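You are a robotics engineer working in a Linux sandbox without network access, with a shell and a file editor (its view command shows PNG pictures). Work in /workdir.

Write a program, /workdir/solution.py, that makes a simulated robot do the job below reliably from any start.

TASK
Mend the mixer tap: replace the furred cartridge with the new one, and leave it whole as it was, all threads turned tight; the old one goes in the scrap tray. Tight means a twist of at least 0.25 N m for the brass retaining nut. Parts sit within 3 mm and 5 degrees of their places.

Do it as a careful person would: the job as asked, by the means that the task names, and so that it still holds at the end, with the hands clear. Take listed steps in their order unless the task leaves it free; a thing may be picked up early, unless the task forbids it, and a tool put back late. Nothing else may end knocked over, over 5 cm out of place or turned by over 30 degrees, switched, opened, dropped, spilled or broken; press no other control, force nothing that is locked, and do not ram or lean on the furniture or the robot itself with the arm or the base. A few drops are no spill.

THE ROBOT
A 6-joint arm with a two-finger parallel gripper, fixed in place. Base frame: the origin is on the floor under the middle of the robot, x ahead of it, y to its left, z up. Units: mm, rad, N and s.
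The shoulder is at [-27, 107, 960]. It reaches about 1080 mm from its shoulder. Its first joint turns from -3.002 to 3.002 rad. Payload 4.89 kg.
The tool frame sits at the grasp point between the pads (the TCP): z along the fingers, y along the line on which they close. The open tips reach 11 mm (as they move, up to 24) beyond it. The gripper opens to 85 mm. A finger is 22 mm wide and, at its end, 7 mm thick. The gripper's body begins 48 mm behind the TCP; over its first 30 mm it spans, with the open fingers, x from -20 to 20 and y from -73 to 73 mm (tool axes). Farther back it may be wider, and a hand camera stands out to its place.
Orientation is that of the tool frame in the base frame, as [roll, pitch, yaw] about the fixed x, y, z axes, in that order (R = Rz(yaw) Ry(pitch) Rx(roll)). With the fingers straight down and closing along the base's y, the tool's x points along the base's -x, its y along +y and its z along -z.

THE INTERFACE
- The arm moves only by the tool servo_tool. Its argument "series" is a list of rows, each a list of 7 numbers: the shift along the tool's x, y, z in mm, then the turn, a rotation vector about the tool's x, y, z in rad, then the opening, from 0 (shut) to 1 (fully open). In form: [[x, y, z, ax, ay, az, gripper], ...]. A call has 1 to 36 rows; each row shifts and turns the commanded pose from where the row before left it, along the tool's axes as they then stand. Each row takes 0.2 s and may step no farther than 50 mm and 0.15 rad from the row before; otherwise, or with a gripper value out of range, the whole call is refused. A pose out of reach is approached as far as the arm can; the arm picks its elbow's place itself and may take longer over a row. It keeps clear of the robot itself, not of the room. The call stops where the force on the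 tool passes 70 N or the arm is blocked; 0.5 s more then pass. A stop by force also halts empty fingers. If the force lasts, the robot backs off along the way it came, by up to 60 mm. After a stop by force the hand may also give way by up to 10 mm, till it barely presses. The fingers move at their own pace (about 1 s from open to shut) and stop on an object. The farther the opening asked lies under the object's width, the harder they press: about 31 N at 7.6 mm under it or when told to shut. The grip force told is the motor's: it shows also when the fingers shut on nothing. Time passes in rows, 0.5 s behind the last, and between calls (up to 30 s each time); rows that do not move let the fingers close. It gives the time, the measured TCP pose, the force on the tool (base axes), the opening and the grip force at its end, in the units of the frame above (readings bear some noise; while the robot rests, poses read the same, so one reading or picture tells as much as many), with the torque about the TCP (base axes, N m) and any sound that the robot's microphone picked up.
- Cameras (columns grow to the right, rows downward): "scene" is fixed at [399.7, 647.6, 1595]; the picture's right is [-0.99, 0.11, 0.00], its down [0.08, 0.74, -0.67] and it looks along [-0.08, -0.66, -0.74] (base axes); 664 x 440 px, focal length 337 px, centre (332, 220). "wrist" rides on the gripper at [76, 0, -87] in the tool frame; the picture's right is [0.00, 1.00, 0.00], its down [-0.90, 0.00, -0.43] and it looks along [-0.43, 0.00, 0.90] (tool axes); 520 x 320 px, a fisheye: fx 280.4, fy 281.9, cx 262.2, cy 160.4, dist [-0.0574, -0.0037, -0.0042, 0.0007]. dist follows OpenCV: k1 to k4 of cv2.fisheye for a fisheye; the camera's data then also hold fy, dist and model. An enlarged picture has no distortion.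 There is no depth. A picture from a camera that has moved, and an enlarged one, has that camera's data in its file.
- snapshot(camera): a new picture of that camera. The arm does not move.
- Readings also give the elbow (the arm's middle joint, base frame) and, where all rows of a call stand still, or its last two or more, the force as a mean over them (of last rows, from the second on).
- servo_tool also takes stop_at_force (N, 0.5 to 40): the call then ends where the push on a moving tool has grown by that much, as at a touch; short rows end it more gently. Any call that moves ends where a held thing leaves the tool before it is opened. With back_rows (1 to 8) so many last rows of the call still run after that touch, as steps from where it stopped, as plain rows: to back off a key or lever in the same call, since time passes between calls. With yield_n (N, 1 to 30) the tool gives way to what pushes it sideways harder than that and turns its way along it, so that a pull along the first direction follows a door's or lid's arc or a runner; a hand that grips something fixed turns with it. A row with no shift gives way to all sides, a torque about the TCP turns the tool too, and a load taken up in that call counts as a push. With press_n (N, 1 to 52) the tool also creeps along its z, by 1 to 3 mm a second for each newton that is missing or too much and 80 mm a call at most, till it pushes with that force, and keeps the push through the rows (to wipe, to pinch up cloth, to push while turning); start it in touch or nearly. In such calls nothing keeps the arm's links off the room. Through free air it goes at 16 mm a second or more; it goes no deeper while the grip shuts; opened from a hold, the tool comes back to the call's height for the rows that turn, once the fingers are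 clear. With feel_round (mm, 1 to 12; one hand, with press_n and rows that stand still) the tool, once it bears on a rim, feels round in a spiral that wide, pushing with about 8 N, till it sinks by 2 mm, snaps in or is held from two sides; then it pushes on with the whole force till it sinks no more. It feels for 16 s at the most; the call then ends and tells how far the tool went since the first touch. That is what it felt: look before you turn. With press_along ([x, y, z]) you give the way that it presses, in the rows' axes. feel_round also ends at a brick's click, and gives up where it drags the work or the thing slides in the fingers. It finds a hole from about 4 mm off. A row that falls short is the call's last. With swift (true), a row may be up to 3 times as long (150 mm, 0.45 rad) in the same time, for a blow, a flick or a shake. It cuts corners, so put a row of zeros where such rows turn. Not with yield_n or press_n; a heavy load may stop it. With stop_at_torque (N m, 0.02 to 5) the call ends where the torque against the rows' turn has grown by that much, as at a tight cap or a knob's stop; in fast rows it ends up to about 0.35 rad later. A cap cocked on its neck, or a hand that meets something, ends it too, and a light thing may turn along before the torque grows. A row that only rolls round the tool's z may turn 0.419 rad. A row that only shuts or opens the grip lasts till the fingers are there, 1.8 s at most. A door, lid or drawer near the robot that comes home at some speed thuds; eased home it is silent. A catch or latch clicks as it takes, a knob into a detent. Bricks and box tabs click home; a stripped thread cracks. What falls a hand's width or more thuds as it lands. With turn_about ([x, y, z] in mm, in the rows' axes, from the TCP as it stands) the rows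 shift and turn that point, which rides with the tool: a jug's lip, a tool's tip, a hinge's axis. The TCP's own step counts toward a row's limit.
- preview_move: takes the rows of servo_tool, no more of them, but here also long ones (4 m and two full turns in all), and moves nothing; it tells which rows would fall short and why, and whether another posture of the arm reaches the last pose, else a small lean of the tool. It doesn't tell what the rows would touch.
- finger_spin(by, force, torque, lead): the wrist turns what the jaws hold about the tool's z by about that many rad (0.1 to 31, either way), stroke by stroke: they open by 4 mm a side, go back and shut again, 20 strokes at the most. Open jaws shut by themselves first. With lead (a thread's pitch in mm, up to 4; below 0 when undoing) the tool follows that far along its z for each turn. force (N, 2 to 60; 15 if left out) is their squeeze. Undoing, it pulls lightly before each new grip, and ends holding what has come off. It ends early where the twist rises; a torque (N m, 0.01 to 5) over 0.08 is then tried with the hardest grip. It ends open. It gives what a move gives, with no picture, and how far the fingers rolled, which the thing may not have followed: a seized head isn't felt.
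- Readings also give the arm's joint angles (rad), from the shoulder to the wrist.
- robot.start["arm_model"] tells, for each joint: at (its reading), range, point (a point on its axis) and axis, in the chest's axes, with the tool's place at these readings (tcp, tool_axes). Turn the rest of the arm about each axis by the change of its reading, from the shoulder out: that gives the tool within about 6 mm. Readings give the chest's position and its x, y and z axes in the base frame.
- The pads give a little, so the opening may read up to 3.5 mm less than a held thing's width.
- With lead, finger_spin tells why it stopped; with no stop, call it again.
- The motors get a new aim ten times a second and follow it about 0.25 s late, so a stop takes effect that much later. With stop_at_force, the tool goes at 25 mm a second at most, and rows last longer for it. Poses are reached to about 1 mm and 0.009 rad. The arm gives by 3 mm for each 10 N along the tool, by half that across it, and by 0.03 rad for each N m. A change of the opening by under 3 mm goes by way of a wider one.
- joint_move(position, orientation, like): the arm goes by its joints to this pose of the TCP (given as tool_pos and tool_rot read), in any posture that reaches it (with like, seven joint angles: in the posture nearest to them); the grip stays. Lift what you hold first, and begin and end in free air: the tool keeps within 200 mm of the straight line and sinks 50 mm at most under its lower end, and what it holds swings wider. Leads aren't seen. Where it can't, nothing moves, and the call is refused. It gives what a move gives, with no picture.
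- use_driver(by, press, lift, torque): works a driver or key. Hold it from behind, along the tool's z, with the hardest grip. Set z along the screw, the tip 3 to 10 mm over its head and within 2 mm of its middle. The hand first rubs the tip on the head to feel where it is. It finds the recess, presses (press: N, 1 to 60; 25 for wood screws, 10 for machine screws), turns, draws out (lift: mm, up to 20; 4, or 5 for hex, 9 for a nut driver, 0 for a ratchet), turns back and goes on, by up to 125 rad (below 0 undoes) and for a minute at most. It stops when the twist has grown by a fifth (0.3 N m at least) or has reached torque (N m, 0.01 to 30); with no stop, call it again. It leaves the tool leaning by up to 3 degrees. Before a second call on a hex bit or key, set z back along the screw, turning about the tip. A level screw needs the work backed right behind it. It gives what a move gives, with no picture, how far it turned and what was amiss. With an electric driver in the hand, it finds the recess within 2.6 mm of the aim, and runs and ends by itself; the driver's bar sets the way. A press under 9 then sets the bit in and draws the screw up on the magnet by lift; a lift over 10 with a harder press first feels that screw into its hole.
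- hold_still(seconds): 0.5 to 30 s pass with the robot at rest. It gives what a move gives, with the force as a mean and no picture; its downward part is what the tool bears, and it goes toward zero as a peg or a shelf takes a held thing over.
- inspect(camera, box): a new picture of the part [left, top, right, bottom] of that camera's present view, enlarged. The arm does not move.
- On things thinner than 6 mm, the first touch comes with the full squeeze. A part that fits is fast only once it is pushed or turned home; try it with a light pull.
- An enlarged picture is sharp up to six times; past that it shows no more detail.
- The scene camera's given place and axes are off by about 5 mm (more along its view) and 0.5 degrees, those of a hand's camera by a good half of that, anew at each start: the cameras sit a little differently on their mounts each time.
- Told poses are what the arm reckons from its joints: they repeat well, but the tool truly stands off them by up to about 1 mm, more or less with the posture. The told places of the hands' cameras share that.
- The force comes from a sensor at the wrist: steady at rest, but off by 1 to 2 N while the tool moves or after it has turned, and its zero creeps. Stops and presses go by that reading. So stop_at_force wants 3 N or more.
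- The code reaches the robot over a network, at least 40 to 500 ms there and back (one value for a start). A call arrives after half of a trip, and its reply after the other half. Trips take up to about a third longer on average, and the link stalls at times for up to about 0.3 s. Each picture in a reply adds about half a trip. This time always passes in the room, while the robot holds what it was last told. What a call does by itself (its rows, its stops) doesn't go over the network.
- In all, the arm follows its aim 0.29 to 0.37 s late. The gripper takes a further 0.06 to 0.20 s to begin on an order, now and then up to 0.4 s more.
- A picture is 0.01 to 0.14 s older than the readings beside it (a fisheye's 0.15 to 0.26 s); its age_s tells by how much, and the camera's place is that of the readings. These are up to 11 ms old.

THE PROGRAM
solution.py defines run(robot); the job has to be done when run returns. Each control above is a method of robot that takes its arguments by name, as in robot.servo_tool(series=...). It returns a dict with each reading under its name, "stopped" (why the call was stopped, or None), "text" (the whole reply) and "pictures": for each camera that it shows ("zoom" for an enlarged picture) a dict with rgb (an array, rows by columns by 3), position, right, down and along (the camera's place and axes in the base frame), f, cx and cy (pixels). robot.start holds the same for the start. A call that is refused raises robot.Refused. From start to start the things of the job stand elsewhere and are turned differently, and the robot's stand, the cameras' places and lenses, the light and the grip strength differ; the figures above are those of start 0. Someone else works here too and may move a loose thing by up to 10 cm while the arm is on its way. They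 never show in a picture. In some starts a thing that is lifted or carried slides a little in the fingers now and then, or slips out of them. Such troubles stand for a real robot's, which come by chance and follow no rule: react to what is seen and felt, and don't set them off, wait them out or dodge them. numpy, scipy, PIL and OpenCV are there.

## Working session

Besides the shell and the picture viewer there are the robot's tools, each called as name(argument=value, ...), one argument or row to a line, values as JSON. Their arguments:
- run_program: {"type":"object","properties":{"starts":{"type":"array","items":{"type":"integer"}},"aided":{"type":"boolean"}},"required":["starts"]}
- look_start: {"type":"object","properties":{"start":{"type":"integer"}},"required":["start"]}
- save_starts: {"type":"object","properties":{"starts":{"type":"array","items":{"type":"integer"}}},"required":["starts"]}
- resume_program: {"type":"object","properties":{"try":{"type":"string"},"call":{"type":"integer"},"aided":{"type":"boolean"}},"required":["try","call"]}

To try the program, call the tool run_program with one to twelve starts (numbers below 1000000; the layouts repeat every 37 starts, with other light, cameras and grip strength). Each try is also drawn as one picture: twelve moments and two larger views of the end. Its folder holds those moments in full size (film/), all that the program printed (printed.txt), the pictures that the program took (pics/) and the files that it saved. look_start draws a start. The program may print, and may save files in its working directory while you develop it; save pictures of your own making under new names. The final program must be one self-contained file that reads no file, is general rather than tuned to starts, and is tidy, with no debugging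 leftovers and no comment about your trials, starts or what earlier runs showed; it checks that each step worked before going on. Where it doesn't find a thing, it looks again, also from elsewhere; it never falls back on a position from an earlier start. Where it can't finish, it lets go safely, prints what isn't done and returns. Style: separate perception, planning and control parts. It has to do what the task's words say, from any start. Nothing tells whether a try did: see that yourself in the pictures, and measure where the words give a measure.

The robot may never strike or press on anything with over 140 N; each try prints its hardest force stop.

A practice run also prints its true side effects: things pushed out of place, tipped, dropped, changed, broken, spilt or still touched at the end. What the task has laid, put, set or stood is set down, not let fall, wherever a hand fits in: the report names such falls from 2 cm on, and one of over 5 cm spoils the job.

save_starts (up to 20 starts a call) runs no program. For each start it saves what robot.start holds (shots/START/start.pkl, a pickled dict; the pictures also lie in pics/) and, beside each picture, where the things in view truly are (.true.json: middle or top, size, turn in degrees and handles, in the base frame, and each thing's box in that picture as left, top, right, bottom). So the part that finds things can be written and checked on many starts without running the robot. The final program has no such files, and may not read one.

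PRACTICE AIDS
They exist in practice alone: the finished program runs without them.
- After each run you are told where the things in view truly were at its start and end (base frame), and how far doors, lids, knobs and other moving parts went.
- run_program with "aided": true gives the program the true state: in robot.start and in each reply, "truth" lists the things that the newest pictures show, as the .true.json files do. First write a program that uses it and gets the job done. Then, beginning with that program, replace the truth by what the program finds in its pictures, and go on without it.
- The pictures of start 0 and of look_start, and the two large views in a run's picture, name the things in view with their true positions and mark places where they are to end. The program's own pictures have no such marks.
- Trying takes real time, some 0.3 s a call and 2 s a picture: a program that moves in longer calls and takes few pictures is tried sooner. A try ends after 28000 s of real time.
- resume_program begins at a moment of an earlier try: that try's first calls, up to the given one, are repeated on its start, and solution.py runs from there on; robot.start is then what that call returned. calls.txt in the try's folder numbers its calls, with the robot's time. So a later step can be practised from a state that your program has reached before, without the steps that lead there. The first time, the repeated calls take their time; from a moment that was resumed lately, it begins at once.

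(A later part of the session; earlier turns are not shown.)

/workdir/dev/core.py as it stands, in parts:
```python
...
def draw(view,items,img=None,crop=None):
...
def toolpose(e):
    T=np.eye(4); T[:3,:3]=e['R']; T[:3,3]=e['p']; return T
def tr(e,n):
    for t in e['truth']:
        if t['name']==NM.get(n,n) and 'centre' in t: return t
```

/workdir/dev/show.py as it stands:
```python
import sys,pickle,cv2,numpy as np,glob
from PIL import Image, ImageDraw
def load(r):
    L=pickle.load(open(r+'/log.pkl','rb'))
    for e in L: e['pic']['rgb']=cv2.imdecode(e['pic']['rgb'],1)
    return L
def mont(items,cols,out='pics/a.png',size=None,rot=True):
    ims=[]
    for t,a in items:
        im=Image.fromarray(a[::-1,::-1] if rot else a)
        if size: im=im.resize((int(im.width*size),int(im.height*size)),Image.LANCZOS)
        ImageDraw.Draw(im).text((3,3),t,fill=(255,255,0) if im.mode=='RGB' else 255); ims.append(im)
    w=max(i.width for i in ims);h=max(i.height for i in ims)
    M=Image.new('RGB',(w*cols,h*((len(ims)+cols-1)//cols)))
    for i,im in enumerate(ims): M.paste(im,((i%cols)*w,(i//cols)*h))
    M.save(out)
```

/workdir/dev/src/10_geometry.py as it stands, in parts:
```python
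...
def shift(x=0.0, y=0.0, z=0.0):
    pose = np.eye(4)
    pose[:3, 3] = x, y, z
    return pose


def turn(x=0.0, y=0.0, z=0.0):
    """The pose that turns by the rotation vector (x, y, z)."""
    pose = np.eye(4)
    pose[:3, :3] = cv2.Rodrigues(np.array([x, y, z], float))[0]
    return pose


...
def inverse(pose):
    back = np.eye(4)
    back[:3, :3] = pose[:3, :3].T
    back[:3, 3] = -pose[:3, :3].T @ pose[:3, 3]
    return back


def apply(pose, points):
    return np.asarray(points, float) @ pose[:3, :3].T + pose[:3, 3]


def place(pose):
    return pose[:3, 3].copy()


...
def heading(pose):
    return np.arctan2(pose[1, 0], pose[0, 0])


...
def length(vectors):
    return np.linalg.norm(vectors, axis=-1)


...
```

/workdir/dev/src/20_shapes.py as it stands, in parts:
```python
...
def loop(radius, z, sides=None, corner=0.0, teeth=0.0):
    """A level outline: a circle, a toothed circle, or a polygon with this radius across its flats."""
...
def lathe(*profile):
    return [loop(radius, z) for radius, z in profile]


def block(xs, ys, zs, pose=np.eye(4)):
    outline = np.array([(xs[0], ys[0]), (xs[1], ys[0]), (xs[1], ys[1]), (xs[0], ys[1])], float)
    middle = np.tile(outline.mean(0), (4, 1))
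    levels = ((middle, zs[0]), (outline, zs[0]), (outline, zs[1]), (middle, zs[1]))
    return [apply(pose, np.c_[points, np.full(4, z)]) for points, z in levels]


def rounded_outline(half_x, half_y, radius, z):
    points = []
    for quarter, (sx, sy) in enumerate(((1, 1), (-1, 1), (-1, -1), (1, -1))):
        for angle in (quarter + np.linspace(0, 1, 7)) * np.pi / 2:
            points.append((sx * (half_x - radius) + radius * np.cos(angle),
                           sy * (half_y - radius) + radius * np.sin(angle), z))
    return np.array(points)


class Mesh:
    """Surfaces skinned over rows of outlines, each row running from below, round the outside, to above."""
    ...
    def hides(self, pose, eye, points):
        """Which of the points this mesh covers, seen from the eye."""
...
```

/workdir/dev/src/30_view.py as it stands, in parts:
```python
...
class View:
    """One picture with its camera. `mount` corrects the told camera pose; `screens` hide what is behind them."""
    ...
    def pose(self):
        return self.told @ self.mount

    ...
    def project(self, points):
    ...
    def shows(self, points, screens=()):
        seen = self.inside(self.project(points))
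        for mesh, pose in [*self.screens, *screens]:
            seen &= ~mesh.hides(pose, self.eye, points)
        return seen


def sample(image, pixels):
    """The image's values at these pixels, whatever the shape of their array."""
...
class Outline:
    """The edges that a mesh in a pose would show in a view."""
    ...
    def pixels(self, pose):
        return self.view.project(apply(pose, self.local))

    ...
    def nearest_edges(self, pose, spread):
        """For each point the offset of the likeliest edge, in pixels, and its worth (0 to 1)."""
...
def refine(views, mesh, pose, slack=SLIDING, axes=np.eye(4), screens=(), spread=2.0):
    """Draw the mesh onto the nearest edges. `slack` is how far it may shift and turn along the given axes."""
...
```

```bash
cd /workdir && cat > dev/dims.py <<'EOF'
from core import *
CAL=pickle.load(open('/workdir/dev/cal.pkl','rb'))
DOTZ=936.3
def tipz(w): return float(np.interp(w,[0,30,45,60,72,85],[24,23,21.5,19,15.5,11]))
def finger_mesh(w):
    t=tipz(w); sk=[]
    for s in (1,-1):
        for xs,ys,zs in (((-12,12),(w/2+.3,w/2+14),(t-40,t+.5)),((-15,15),(w/2-1,w/2+35),(t-75,t-40))):
            sk.append(block(xs,sorted(s*y for y in ys),zs))
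    return Mesh(*sk)
def data(s):
    L=load(f'/workdir/runs/013_start{s}'); x,tap,h=CAL[s]
    dz=DOTZ-(x[8]+x[11])/2
    for e in L:
        v=View(e['pic']); m=shift(*(x[:3]+v.told[:3,:3].T@[0,0,dz]))@turn(*x[3:6]/1000); v.mount=m
        v.screens=[(finger_mesh(e['w']),toolpose(e))]; e['view']=v
    d=(x[6:9]+x[9:12])/2; T=shift(d[0]-6*np.cos(h),d[1]-6*np.sin(h),749)@turn(z=h)
    return L,T
P=dict(
 nut=dict(af=21,hole=12.5,th=5.,ri=18.2),
 ring=dict(r=16,t=0.8,ri=9.3),
 dome=dict(r=27,zs=20,rt=23,ri=19,zi=20,rw=25),
 cart=dict(r=17.5,z1=42,r2=12,z2=54,r3=9,z3=62,s=4.5),
 lever=dict(r=24.5,zs=26,rt=20,zt=33,ri=21,zr=11,s=4.7,hw=10,hz=25,ht=7,ha=8,hl=75.5),
 tap=dict(r=26,rb=20.5,ri=18,bx0=-54,bx1=86,by=60,bz=14,sw=13,sz=52,st=18,sa=6,sl=103,fr=31,fz=20))
def build(n,p):
    g=type('o',(),p)
    if n=='nut': return Mesh(lathe((g.hole,17),(g.hole,17-g.th),(g.ri,17-g.th),(g.ri,0))+[loop(g.af,0,6),loop(g.af,17,6)]+lathe((g.hole,17),(g.hole,17-g.th)))
    if n=='ring': return Mesh(lathe((g.ri,11),(g.ri,0))+[loop(g.r,0,teeth=g.t),loop(g.r,11,teeth=g.t)]+lathe((g.ri,11),(g.ri,0)))
    if n=='dome': return Mesh(lathe((g.ri,26),(g.ri,g.zi),(g.rw,g.zi),(g.rw,0),(g.r,0),(g.r,g.zs),(g.rt,26),(g.ri,26),(g.ri,g.zi)))
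    if n=='cart': return Mesh(lathe((0,0),(g.r,0),(g.r,g.z1),(g.r2,g.z1),(g.r2,g.z2),(g.r3,g.z2),(g.r3,g.z3),(0,g.z3)),block((-g.s,g.s),(-g.s,g.s),(g.z3,80)),*[block((-2,2),ys,(g.z1,g.z1+.1)) for ys in ((12.5,17),(-17,-12.5))])
    if n=='lever': return Mesh([loop(0,30),loop(g.s,30,4,np.pi/4),loop(g.s,g.zr,4,np.pi/4)]+lathe((g.ri,g.zr),(g.ri,0),(g.r,0),(g.r,g.zs),(g.rt,g.zt),(0,g.zt+1)),block((22,g.hl),(-g.hw,g.hw),(0,g.ht),shift(z=g.hz)@turn(y=-g.ha*DEG)))
    if n=='tap': return Mesh(lathe((0,g.bz),(g.fr,g.bz),(g.fr,g.fz),(g.r,g.fz),(g.r,126),(g.rb,126),(g.ri,124.5),(g.ri,98),(0,98)),block((g.bx0,g.bx1),(-g.by,g.by),(0,g.bz)),block((24,g.sl),(-g.sw,g.sw),(0,g.st),shift(z=g.sz)@turn(y=-g.sa*DEG)))
FOOT=dict(lever=902,ring=901,dome=875,nut=877,old=847,new=847); GZ=dict(lever=925,ring=926,dome=899,nut=901,old=901,new=901)
def tpose(e,n,T):
    t=tr(e,n)
    if t is None: return None
    y=np.radians(t['yaw']-90); c=np.array(t['centre'])
    return shift(c[0],c[1],t['foot_top_z'][0])@turn(z=y)@shift(x=-25.5 if n=='lever' else 0)
if __name__=='__main__':
    L,T=data(int(sys.argv[1])); M={n:build(n,p) for n,p in P.items()}; out=[]
    for e in L[3:]:
        v=e['view']; tag=e['tag']; n=tag.split()[0]
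        if tag=='cal': it=[(M['lever'],T@shift(z=153)),(M['tap'],T)]
        elif tag=='old off': it=[(M['tap'],T)]
        elif 'off' in tag or 'held2' in tag or 'fetch' in tag: continue
        else:
            m=M.get(n,M['cart']); p=tpose(e,n,T); import time; t0=time.time(); f=refine([v],m,p,(3,3,2,.01,.01,.05)); it=[(m,f.pose)]; print(tag,place(f.pose)-place(p),f.quality,time.time()-t0)
        out.append((tag,draw(v,it,crop=460)))
    mont(out[:16],4,'/workdir/pics/a.png')
EOF
cd dev && python dims.py 8
```

```text
lever held [-0.18 -0.17  1.24] 0.613910403584792 0.0693962574005127
lever parked [-0.22  0.3   2.57] 0.5843027783844282 0.07370400428771973
ring held [-0.63 -0.34  1.36] 0.6261905766739256 0.08490896224975586
ring parked [-0.28  0.22  1.5 ] 0.6712086986176049 0.08244156837463379
dome held [-0.08 -0.46  0.12] 0.5784468233383421 0.0913839340209961
dome parked [ 0.36 -0.38 -0.28] 0.5281911550117603 0.08864307403564453
nut held [ 0.63 -0.4   0.27] 0.8074746633001609 0.07243967056274414
nut parked [ 0.32 -0.79  0.13] 0.8922595383992428 0.06961369514465332
old held [-0.37 -0.68 -0.07] 0.752231799458627 0.1172478199005127
old parked [-0.24  0.12  0.79] 0.8280562971659271 0.0979773998260498
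new seat [-0.33 -0.78  0.85] 0.7328658893583124 0.09568333625793457
nut seat [ 0.35 -0.93 -1.08] 0.6947071804446309 0.058885812759399414
dome seat [ 0.31 -0.85 -0.11] 0.494115414743612 0.09169244766235352
ring seat [-0.17  0.29  1.2 ] 0.6222724012684444 0.08872532844543457
lever seat [-0.96  0.28  3.66] 0.6439180925047866 0.06439590454101562
```

View /workdir/pics/a.png

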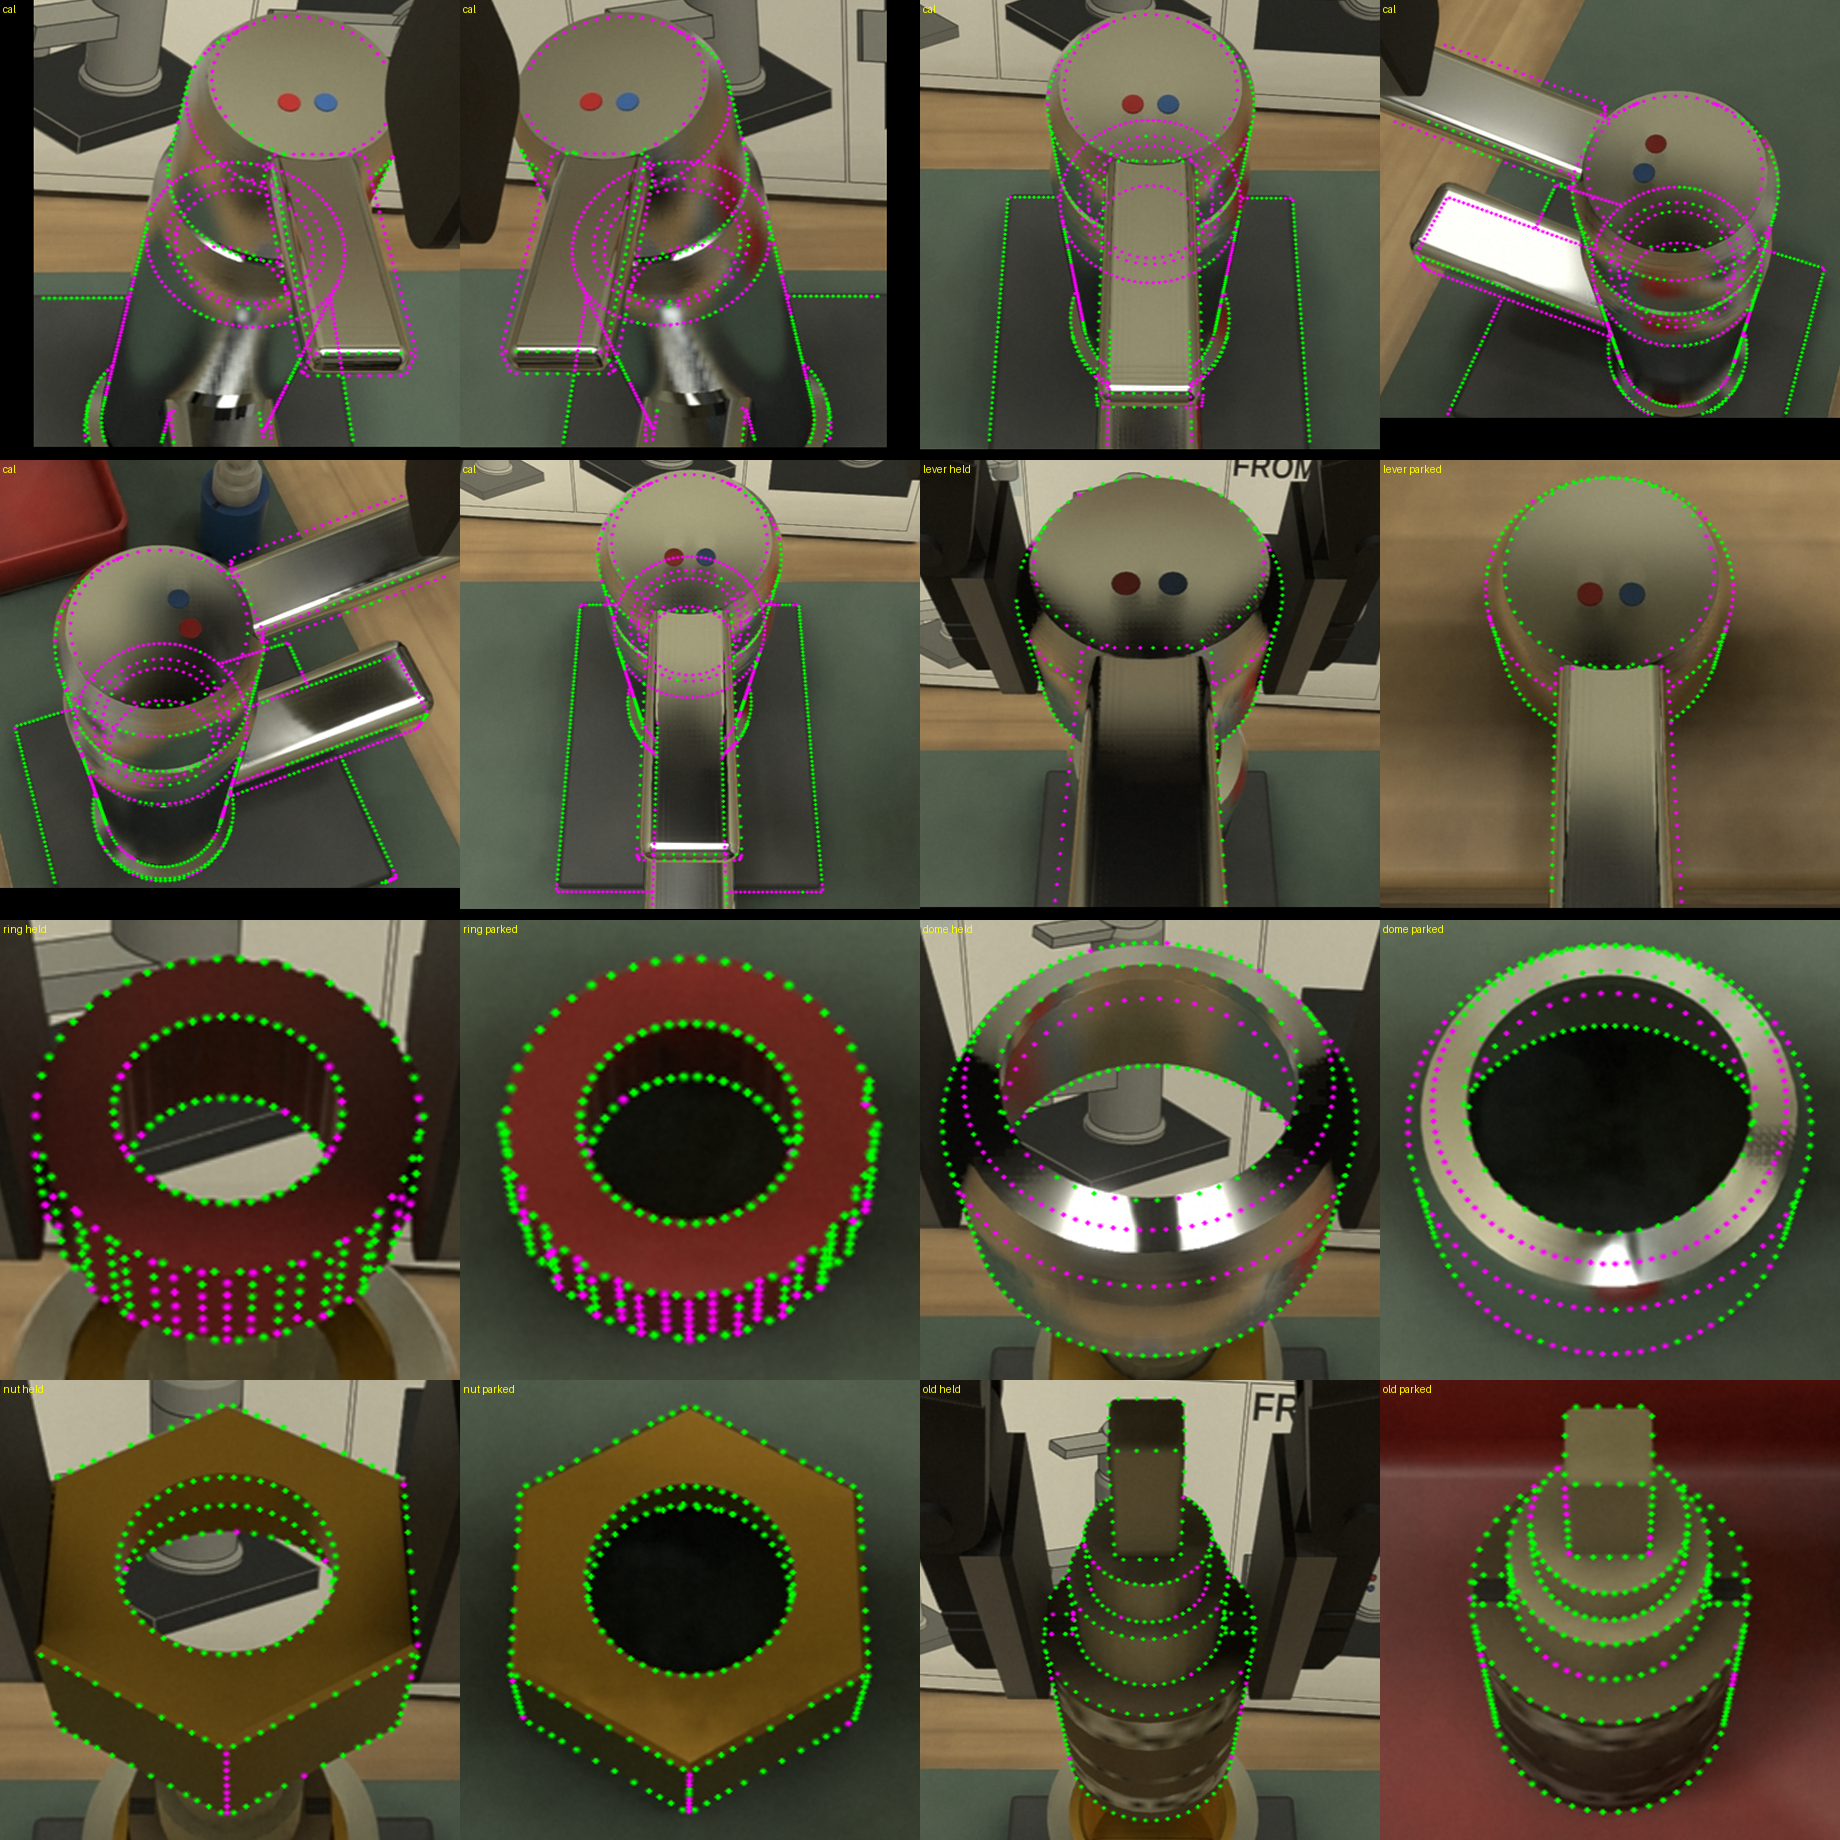

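```bash
cd /workdir/dev && python - <<'EOF'
s=open('src/20_shapes.py').read()
s=s.replace('''def rounded_outline(''','''def bar(start, end, half_width, half_height, bevel, pose):
    """A bar with bevelled edges that runs along the x axis of the pose."""
    def section(x, y, z, b):
        outline = ((y, b - z), (y, z - b), (y - b, z), (b - y, z), (-y, z - b), (-y, b - z), (b - y, -z), (y - b, -z))
        return apply(pose, np.c_[np.full(8, x), outline])
    return [section(start, half_width, half_height, bevel), section(end - bevel, half_width, half_height, bevel),
            section(end, half_width - bevel, half_height - bevel, 0.05), section(end, 0, 0, 0)]


def rounded_outline(''')
open('src/20_shapes.py','w').write(s)
EOF
cat > dims2.py <<'EOF'
from dims import *
P=dict(
 nut=dict(af=21,hole=12.5,th=5.,ri=18.2,c=.7,h=17,h0=0.),
 ring=dict(r=15.7,ri=9.3,h=11,h0=0.),
 dome=dict(r=27,zs=15,rt=24.7,zt=22.5,ri=19,h=26,rw=25),
 cart=dict(r=17.5,z1=42,r2=12,z2=54,r3=9,z3=62,s=4.5,h=80),
 lever=dict(r=24.5,zs=26,rt=21,zt=33,ri=21,zr=11,s=4.7,hw=9.8,hz=26.5,ht=3.7,ha=9,hl=75.5,b=1.8),
 tap=dict(r=26,rb=20.5,rc=18.7,ri=18,zc=124.5,zf=98,bx0=-54,bx1=86,by=60,bz=14,sw=15,sz=62,st=9,sa=6,sl=103,sb=3,fr=31,fz=20,h=126))
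def build(n,p):
    g=type('o',(),p)
    if n=='nut': return Mesh(lathe((g.hole,g.h),(g.hole,g.h-g.th),(g.ri,g.h-g.th),(g.ri,g.h0))+[loop(g.af,g.h0,6),loop(g.af,g.h-g.c,6),loop(g.af-g.c,g.h,6)]+lathe((g.hole,g.h),(g.hole,g.h-.1)))
    if n=='ring': return Mesh(lathe((g.ri,g.h),(g.ri,g.h0),(g.r,g.h0),(g.r,g.h),(g.ri,g.h),(g.ri,g.h-.1)))
    if n=='dome': return Mesh(lathe((g.ri,g.h),(g.ri+.1,g.h-.3),(g.rw-2,21),(g.rw,15),(g.rw,0),(g.r,0),(g.r,g.zs),(g.r-(g.r-g.rt)/3,(g.zs+g.zt)/2),(g.rt,g.zt),(g.ri,g.h),(g.ri,g.h-.1)))
    if n=='cart': return Mesh(lathe((0,0),(g.r,0),(g.r,g.z1),(g.r2,g.z1),(g.r2,g.z2),(g.r3,g.z2),(g.r3,g.z3),(0,g.z3)),block((-g.s,g.s),(-g.s,g.s),(g.z3,g.h)),*[block((-2,2),ys,(g.z1,g.z1+.1))[1:] for ys in ((12.5,17),(-17,-12.5))])
    if n=='lever': return Mesh([loop(0,30),loop(g.s,30,4,np.pi/4),loop(g.s,g.zr,4,np.pi/4)]+lathe((g.ri,g.zr),(g.ri,0),(g.r,0),(g.r,g.zs),(g.r-(g.r-g.rt)/6,g.zs+(g.zt-g.zs)/3),(g.r-(g.r-g.rt)/2,g.zs+2*(g.zt-g.zs)/3),(g.rt,g.zt),(0,g.zt+1)),bar(22,g.hl,g.hw,g.ht,g.b,shift(z=g.hz)@turn(y=-g.ha*DEG)))
    if n=='tap': return Mesh(lathe((0,g.bz),(g.fr,g.bz),(g.fr,g.fz),(g.r,g.fz),(g.r,g.h),(g.rb,g.h),(g.rb,g.h-.1),(g.rc,g.h-.1),(g.ri,g.zc),(g.ri,g.zf),(0,g.zf)),block((g.bx0,g.bx1),(-g.by,g.by),(0,g.bz)),bar(26,g.sl,g.sw,g.st,g.sb,shift(z=g.sz)@turn(y=-g.sa*DEG)))
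def samples(m,pose,v,scr):
    eye=v.eye
    facing = ((apply(inverse(pose), eye) - m.ends.mean(1))[:, None] * m.sides).sum(2) > 0
    idx=np.where((facing[:, 0] != facing[:, 1]) | (m.sharp & facing.any(1)))[0]
    L=length(m.ends[idx,1]-m.ends[idx,0]); c=np.maximum(1,np.round(L/2.5)).astype(int); own=np.repeat(idx,c); al=np.concatenate([(np.arange(n)+.5)/n for n in c])[:,None]
    p=apply(pose,m.ends[own,0]*(1-al)+m.ends[own,1]*al); s=~m.hides(pose,eye,p)&v.shows(p,scr)
    return own[s],al[s]
if __name__=='__main__':
  D={s:data(s) for s in CAL}; M={n:build(n,p) for n,p in P.items()}; out=[]
  for n in sys.argv[1:]:
    G=[]
    for s,(L,T) in D.items():
        cal=[e['view'] for e in L if e['tag']=='cal']
        if n=='lever': G.append([cal,T@shift(z=153),(),(1,1,.1,.002,.002,.02)])
        if n=='tap': G.append([cal,T,[(M['lever'],T@shift(z=153)),(M['dome'],T@shift(z=126.5)),(M['cart'],T@shift(z=98)),(Mesh(lathe((0,126),(26,126),(26,150),(0,150))),T)],(1,1,.1,.002,.002,.02)])
        for e in L:
            w=e['tag'].split()
            if n=='tap' and e['tag']=='old off': G.append([[e['view']],T,(),(3,3,.1,.002,.002,.02)])
            if len(w)==2 and w[1]!='off' and (w[0]==n or n=='cart' and w[0] in('old','new')) and w[1]!='seat':
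                p=tpose(e,w[0],T)
                if p is not None and tr(e,w[0])['tilt']==0: G.append([[e['view']],p,(),(1,1,.1 if 'held' not in w[1] else .5,.002,.002,.02)])
    p=dict(P[n]); K=list(p)
    for g in G: g.append(g[1])
    for it,sp in enumerate((1.5,1,.7,.5,.4,.4)):
        m=build(n,p); ms=[build(n,{**p,k:p[k]+.01}) for k in K]; H=np.eye(len(K))*3; b=np.zeros(len(K)); Q=[]
        for g in G:
            f=refine(g[0],m,g[1],g[3],screens=g[2],spread=1.2); g[4]=f.pose; Q.append(f.quality)
            Hg=np.zeros((len(K)+6,)*2); bg=np.zeros(len(K)+6); Hg[-6:,-6:]=np.diag(np.array(g[3],float)**-2)
            for v in g[0]:
                o=Outline(v,m,f.pose,g[2]); own,al=samples(m,f.pose,v,g[2])
                if len(own)!=len(o.local): continue
                off,w=o.nearest_edges(f.pose,sp); px=o.pixels(f.pose)
                J=np.array([((v.project(apply(f.pose,q.ends[own,0]*(1-al)+q.ends[own,1]*al))-px)*o.normals).sum(1)/.01 for q in ms]).T
                W=w*o.lengths/(4*(sp*o.scale)**2); H+=J.T*W@J; b+=J.T*W@off
        d=np.clip(np.linalg.solve(H,b)*1.3,-1,1)
        for k,x in zip(K,d): p[k]+=x
    print(n,len(G),np.mean(Q).round(3),{k:round(float(x),2) for k,x in p.items()})
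    E=np.array([np.r_[(inverse(g[1])@g[4])[:3,3],heading(inverse(g[1])@g[4])/DEG] for g in G]); print('  err',E.mean(0),E.std(0))
    m=build(n,p)
    for g in G[5:9]: out.append((n,draw(g[0][-2 if len(g[0])>1 else 0],[(m,g[4],g[2])],crop=460)))
  mont(out,4,'/workdir/pics/'+('a' if 'nut' in sys.argv else 'b')+'.png')
EOF
export OMP_NUM_THREADS=1 OPENBLAS_NUM_THREADS=1; python dims2.py nut ring dome cart & python dims2.py lever tap; wait
```

```text
nut 22 0.881 {'af': 21.16, 'hole': 12.59, 'th': 5.07, 'ri': 18.42, 'c': 0.81, 'h': 17.15, 'h0': -0.38}
  err [-0.93 -0.08  0.07 -0.04] [0.41 0.78 0.16 0.18]
ring 23 0.569 {'r': 15.87, 'ri': 9.17, 'h': 11.08, 'h0': 0.32}
  err [-0.5   0.01  0.08  0.  ] [0.39 0.79 0.12 0.02]
dome 23 0.851 {'r': 27.25, 'zs': 17.07, 'rt': 24.74, 'zt': 23.56, 'ri': 18.51, 'h': 25.92, 'rw': 25.01}
  err [-0.62 -0.14  0.43  0.01] [0.32 0.78 0.5  0.04]
cart 27 0.794 {'r': 17.57, 'z1': 42.01, 'r2': 12.07, 'z2': 54.25, 'r3': 9.06, 'z3': 62.34, 's': 4.47, 'h': 80.08}
  err [-0.35 -0.17  0.08  0.04] [0.76 0.7  0.31 0.19]
lever 32 0.818 {'r': 24.39, 'zs': 27.45, 'rt': 21.02, 'zt': 33.25, 'ri': 21.0, 'zr': 11.0, 's': 4.7, 'hw': 9.83, 'hz': 26.96, 'ht': 2.91, 'ha': 8.71, 'hl': 75.21, 'b': 1.98}
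  err [-0.18 -0.1   0.03  0.1 ] [0.3  0.52 0.14 0.2 ]
tap 15 0.78 {'r': 26.94, 'rb': 21.41, 'rc': 17.87, 'ri': 17.79, 'zc': 125.09, 'zf': 99.56, 'bx0': -54.68, 'bx1': 85.18, 'by': 59.89, 'bz': 14.7, 'sw': 15.42, 'sz': 64.5, 'st': 3.88, 'sa': 9.76, 'sl': 103.07, 'sb': 3.84, 'fr': 31.02, 'fz': 21.88, 'h': 127.16}
  err [-0.17  0.02 -0.04  0.03] [0.3  0.31 0.14 0.05]
```

View /workdir/pics/b.png

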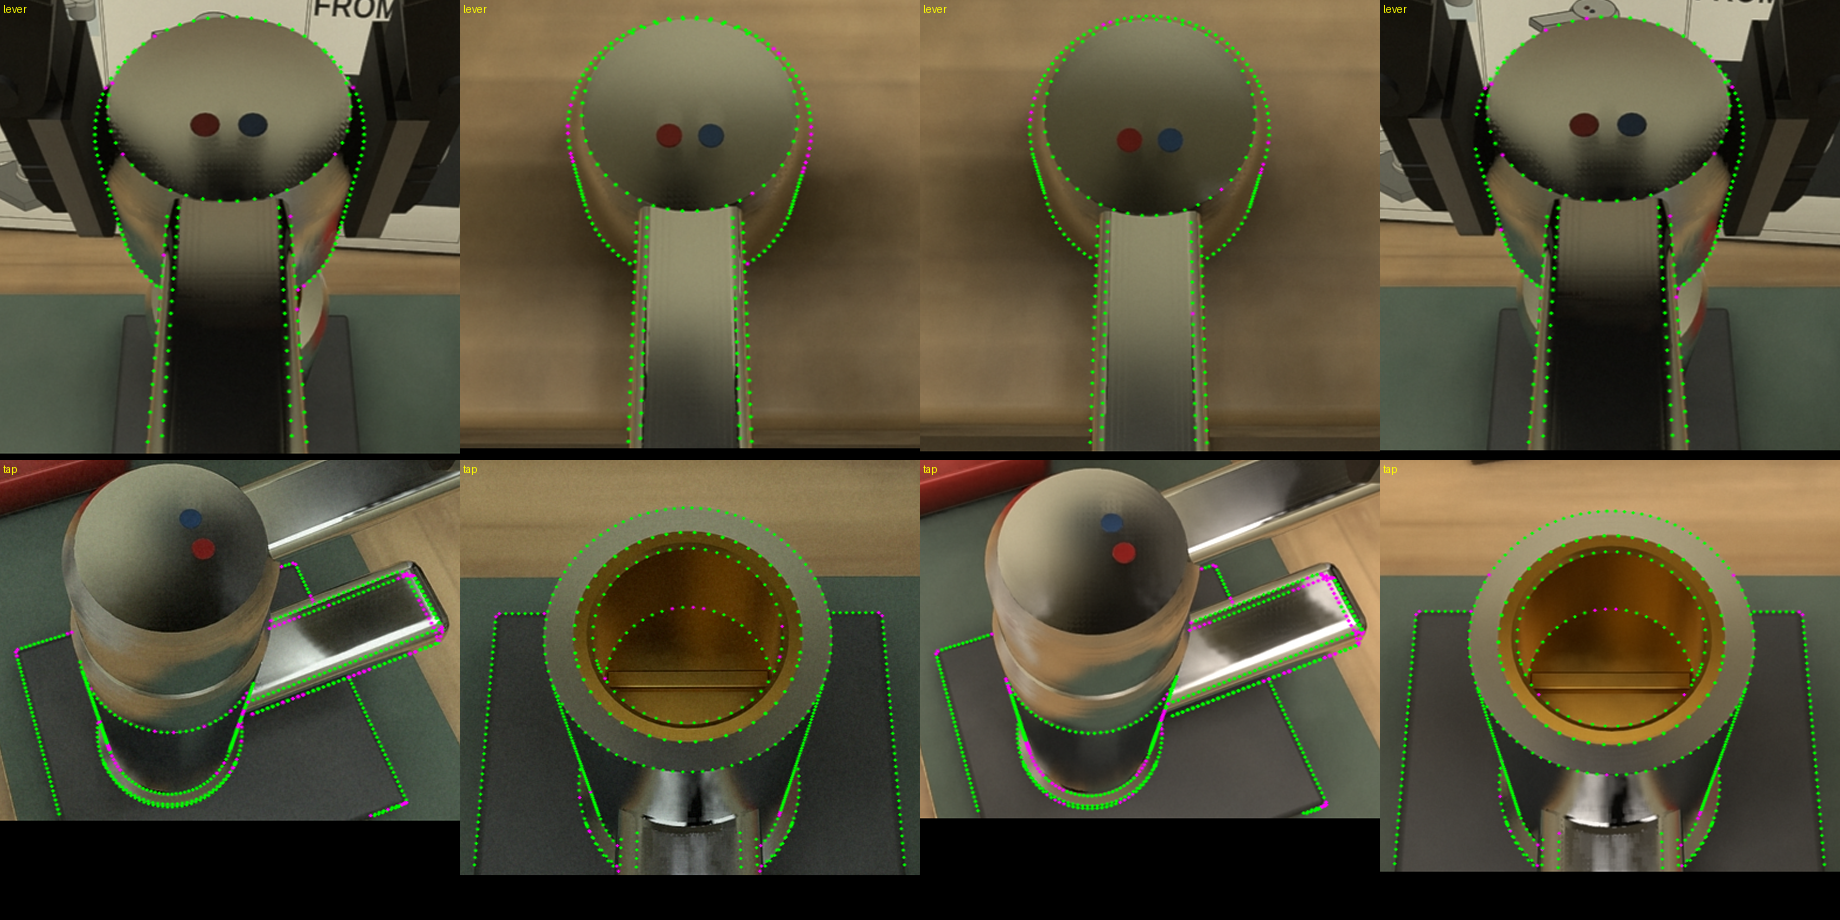

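```bash
cd /workdir/dev && sed -i 's/^DOTZ=936.3/DOTZ=935.7/' dims.py && python - <<'EOF'
s=open('dims2.py').read()
s=s.replace("tap=dict(r=26,rb=20.5,rc=18.7,ri=18,zc=124.5,zf=98,bx0=-54,bx1=86,by=60,bz=14,sw=15,sz=62,st=9,sa=6,sl=103,sb=3,fr=31,fz=20,h=126)","tap=dict(r=27,rb=21.3,rc=19.,ri=17.8,zc=124.5,zf=98,bx0=-55,bx1=85,by=60,bz=14,sw=15,sz=66,st=8,sa=8,sl=104,sb=3,fr=31,fz=21,h=126,hb=126.5)")
s=s.replace("(g.rb,g.h-.1),(g.rc,g.h-.1)","(g.rb,g.hb),(g.rc,g.hb)").replace("(0,g.zt+1)","(0,g.zt)").replace("zs=15,rt=24.7,zt=22.5,ri=19","zs=17,rt=24.6,zt=23.4,ri=18.5")
open('dims2.py','w').write(s)
EOF
export OMP_NUM_THREADS=1 OPENBLAS_NUM_THREADS=1; python dims2.py nut ring dome tap & python dims2.py lever cart; wait
cat > t1.py <<'EOF'
from dims2 import *
m=build('ring',P['ring'])
for s in (8,19,3):
  L,T=data(s)
  for e in L:
    if e['tag'] in('ring parked','ring held','lever off'):
        v=e['view']; p=tpose(e,'ring',T); f=refine([v],m,p,(2,2,1,.002,.002,.002))
        a=np.arange(720)*np.pi/360; pts=np.array([np.c_[r*np.cos(a),r*np.sin(a),0*a+11] for r in (15.4,15.6,15.8)])
        l=sample(v.log,v.project(apply(f.pose,pts))).mean(0); c=l[:,0]-l[:,1]; F=np.fft.rfft(c)/360; k=12+np.argmax(abs(F[12:60])); print(s,e['tag'],k,abs(F[k]).round(3),(np.angle(F[k])/k/DEG).round(1),f.quality.round(2))
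EOF
python t1.py
```

```text
lever 32 0.819 {'r': 24.42, 'zs': 26.95, 'rt': 21.0, 'zt': 32.83, 'ri': 21.0, 'zr': 11.0, 's': 4.7, 'hw': 9.81, 'hz': 26.57, 'ht': 2.73, 'ha': 9.07, 'hl': 75.36, 'b': 1.95}
  err [-0.11 -0.1  -0.06  0.12] [0.31 0.52 0.15 0.19]
cart 27 0.795 {'r': 17.51, 'z1': 41.93, 'r2': 12.03, 'z2': 54.13, 'r3': 9.03, 'z3': 62.19, 's': 4.46, 'h': 79.88}
  err [-0.21 -0.17  0.    0.03] [0.63 0.7  0.29 0.19]
nut 22 0.881 {'af': 21.1, 'hole': 12.55, 'th': 5.06, 'ri': 18.36, 'c': 0.81, 'h': 17.09, 'h0': -0.38}
  err [-0.68 -0.08 -0.   -0.03] [0.41 0.78 0.16 0.18]
ring 23 0.569 {'r': 15.81, 'ri': 9.15, 'h': 10.98, 'h0': 0.26}
  err [-0.24  0.    0.03  0.  ] [0.36 0.79 0.1  0.02]
dome 23 0.852 {'r': 27.11, 'zs': 17.27, 'rt': 24.64, 'zt': 23.6, 'ri': 18.44, 'h': 25.95, 'rw': 24.99}
  err [-0.32 -0.13  0.3   0.01] [0.32 0.78 0.38 0.03]
tap 15 0.795 {'r': 26.96, 'rb': 21.44, 'rc': 18.97, 'ri': 17.93, 'zc': 125.33, 'zf': 98.31, 'bx0': -54.86, 'bx1': 84.97, 'by': 59.9, 'bz': 14.05, 'sw': 14.82, 'sz': 65.0, 'st': 6.69, 'sa': 10.1, 'sl': 102.56, 'sb': 2.3, 'fr': 31.03, 'fz': 21.35, 'h': 126.35, 'hb': 126.37}
  err [-0.07  0.02 -0.01  0.03] [0.28 0.3  0.16 0.08]
8 lever off 24 0.142 0.0 0.47
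8 ring held 24 0.066 -0.1 0.52
8 ring parked 24 0.096 0.3 0.58
19 lever off 24 0.144 0.1 0.49
19 ring held 24 0.069 -0.2 0.52
19 ring parked 24 0.093 -0.4 0.6
3 lever off 24 0.144 -0.1 0.49
3 ring held 24 0.071 -0.0 0.53
3 ring parked 24 0.094 0.0 0.59
```

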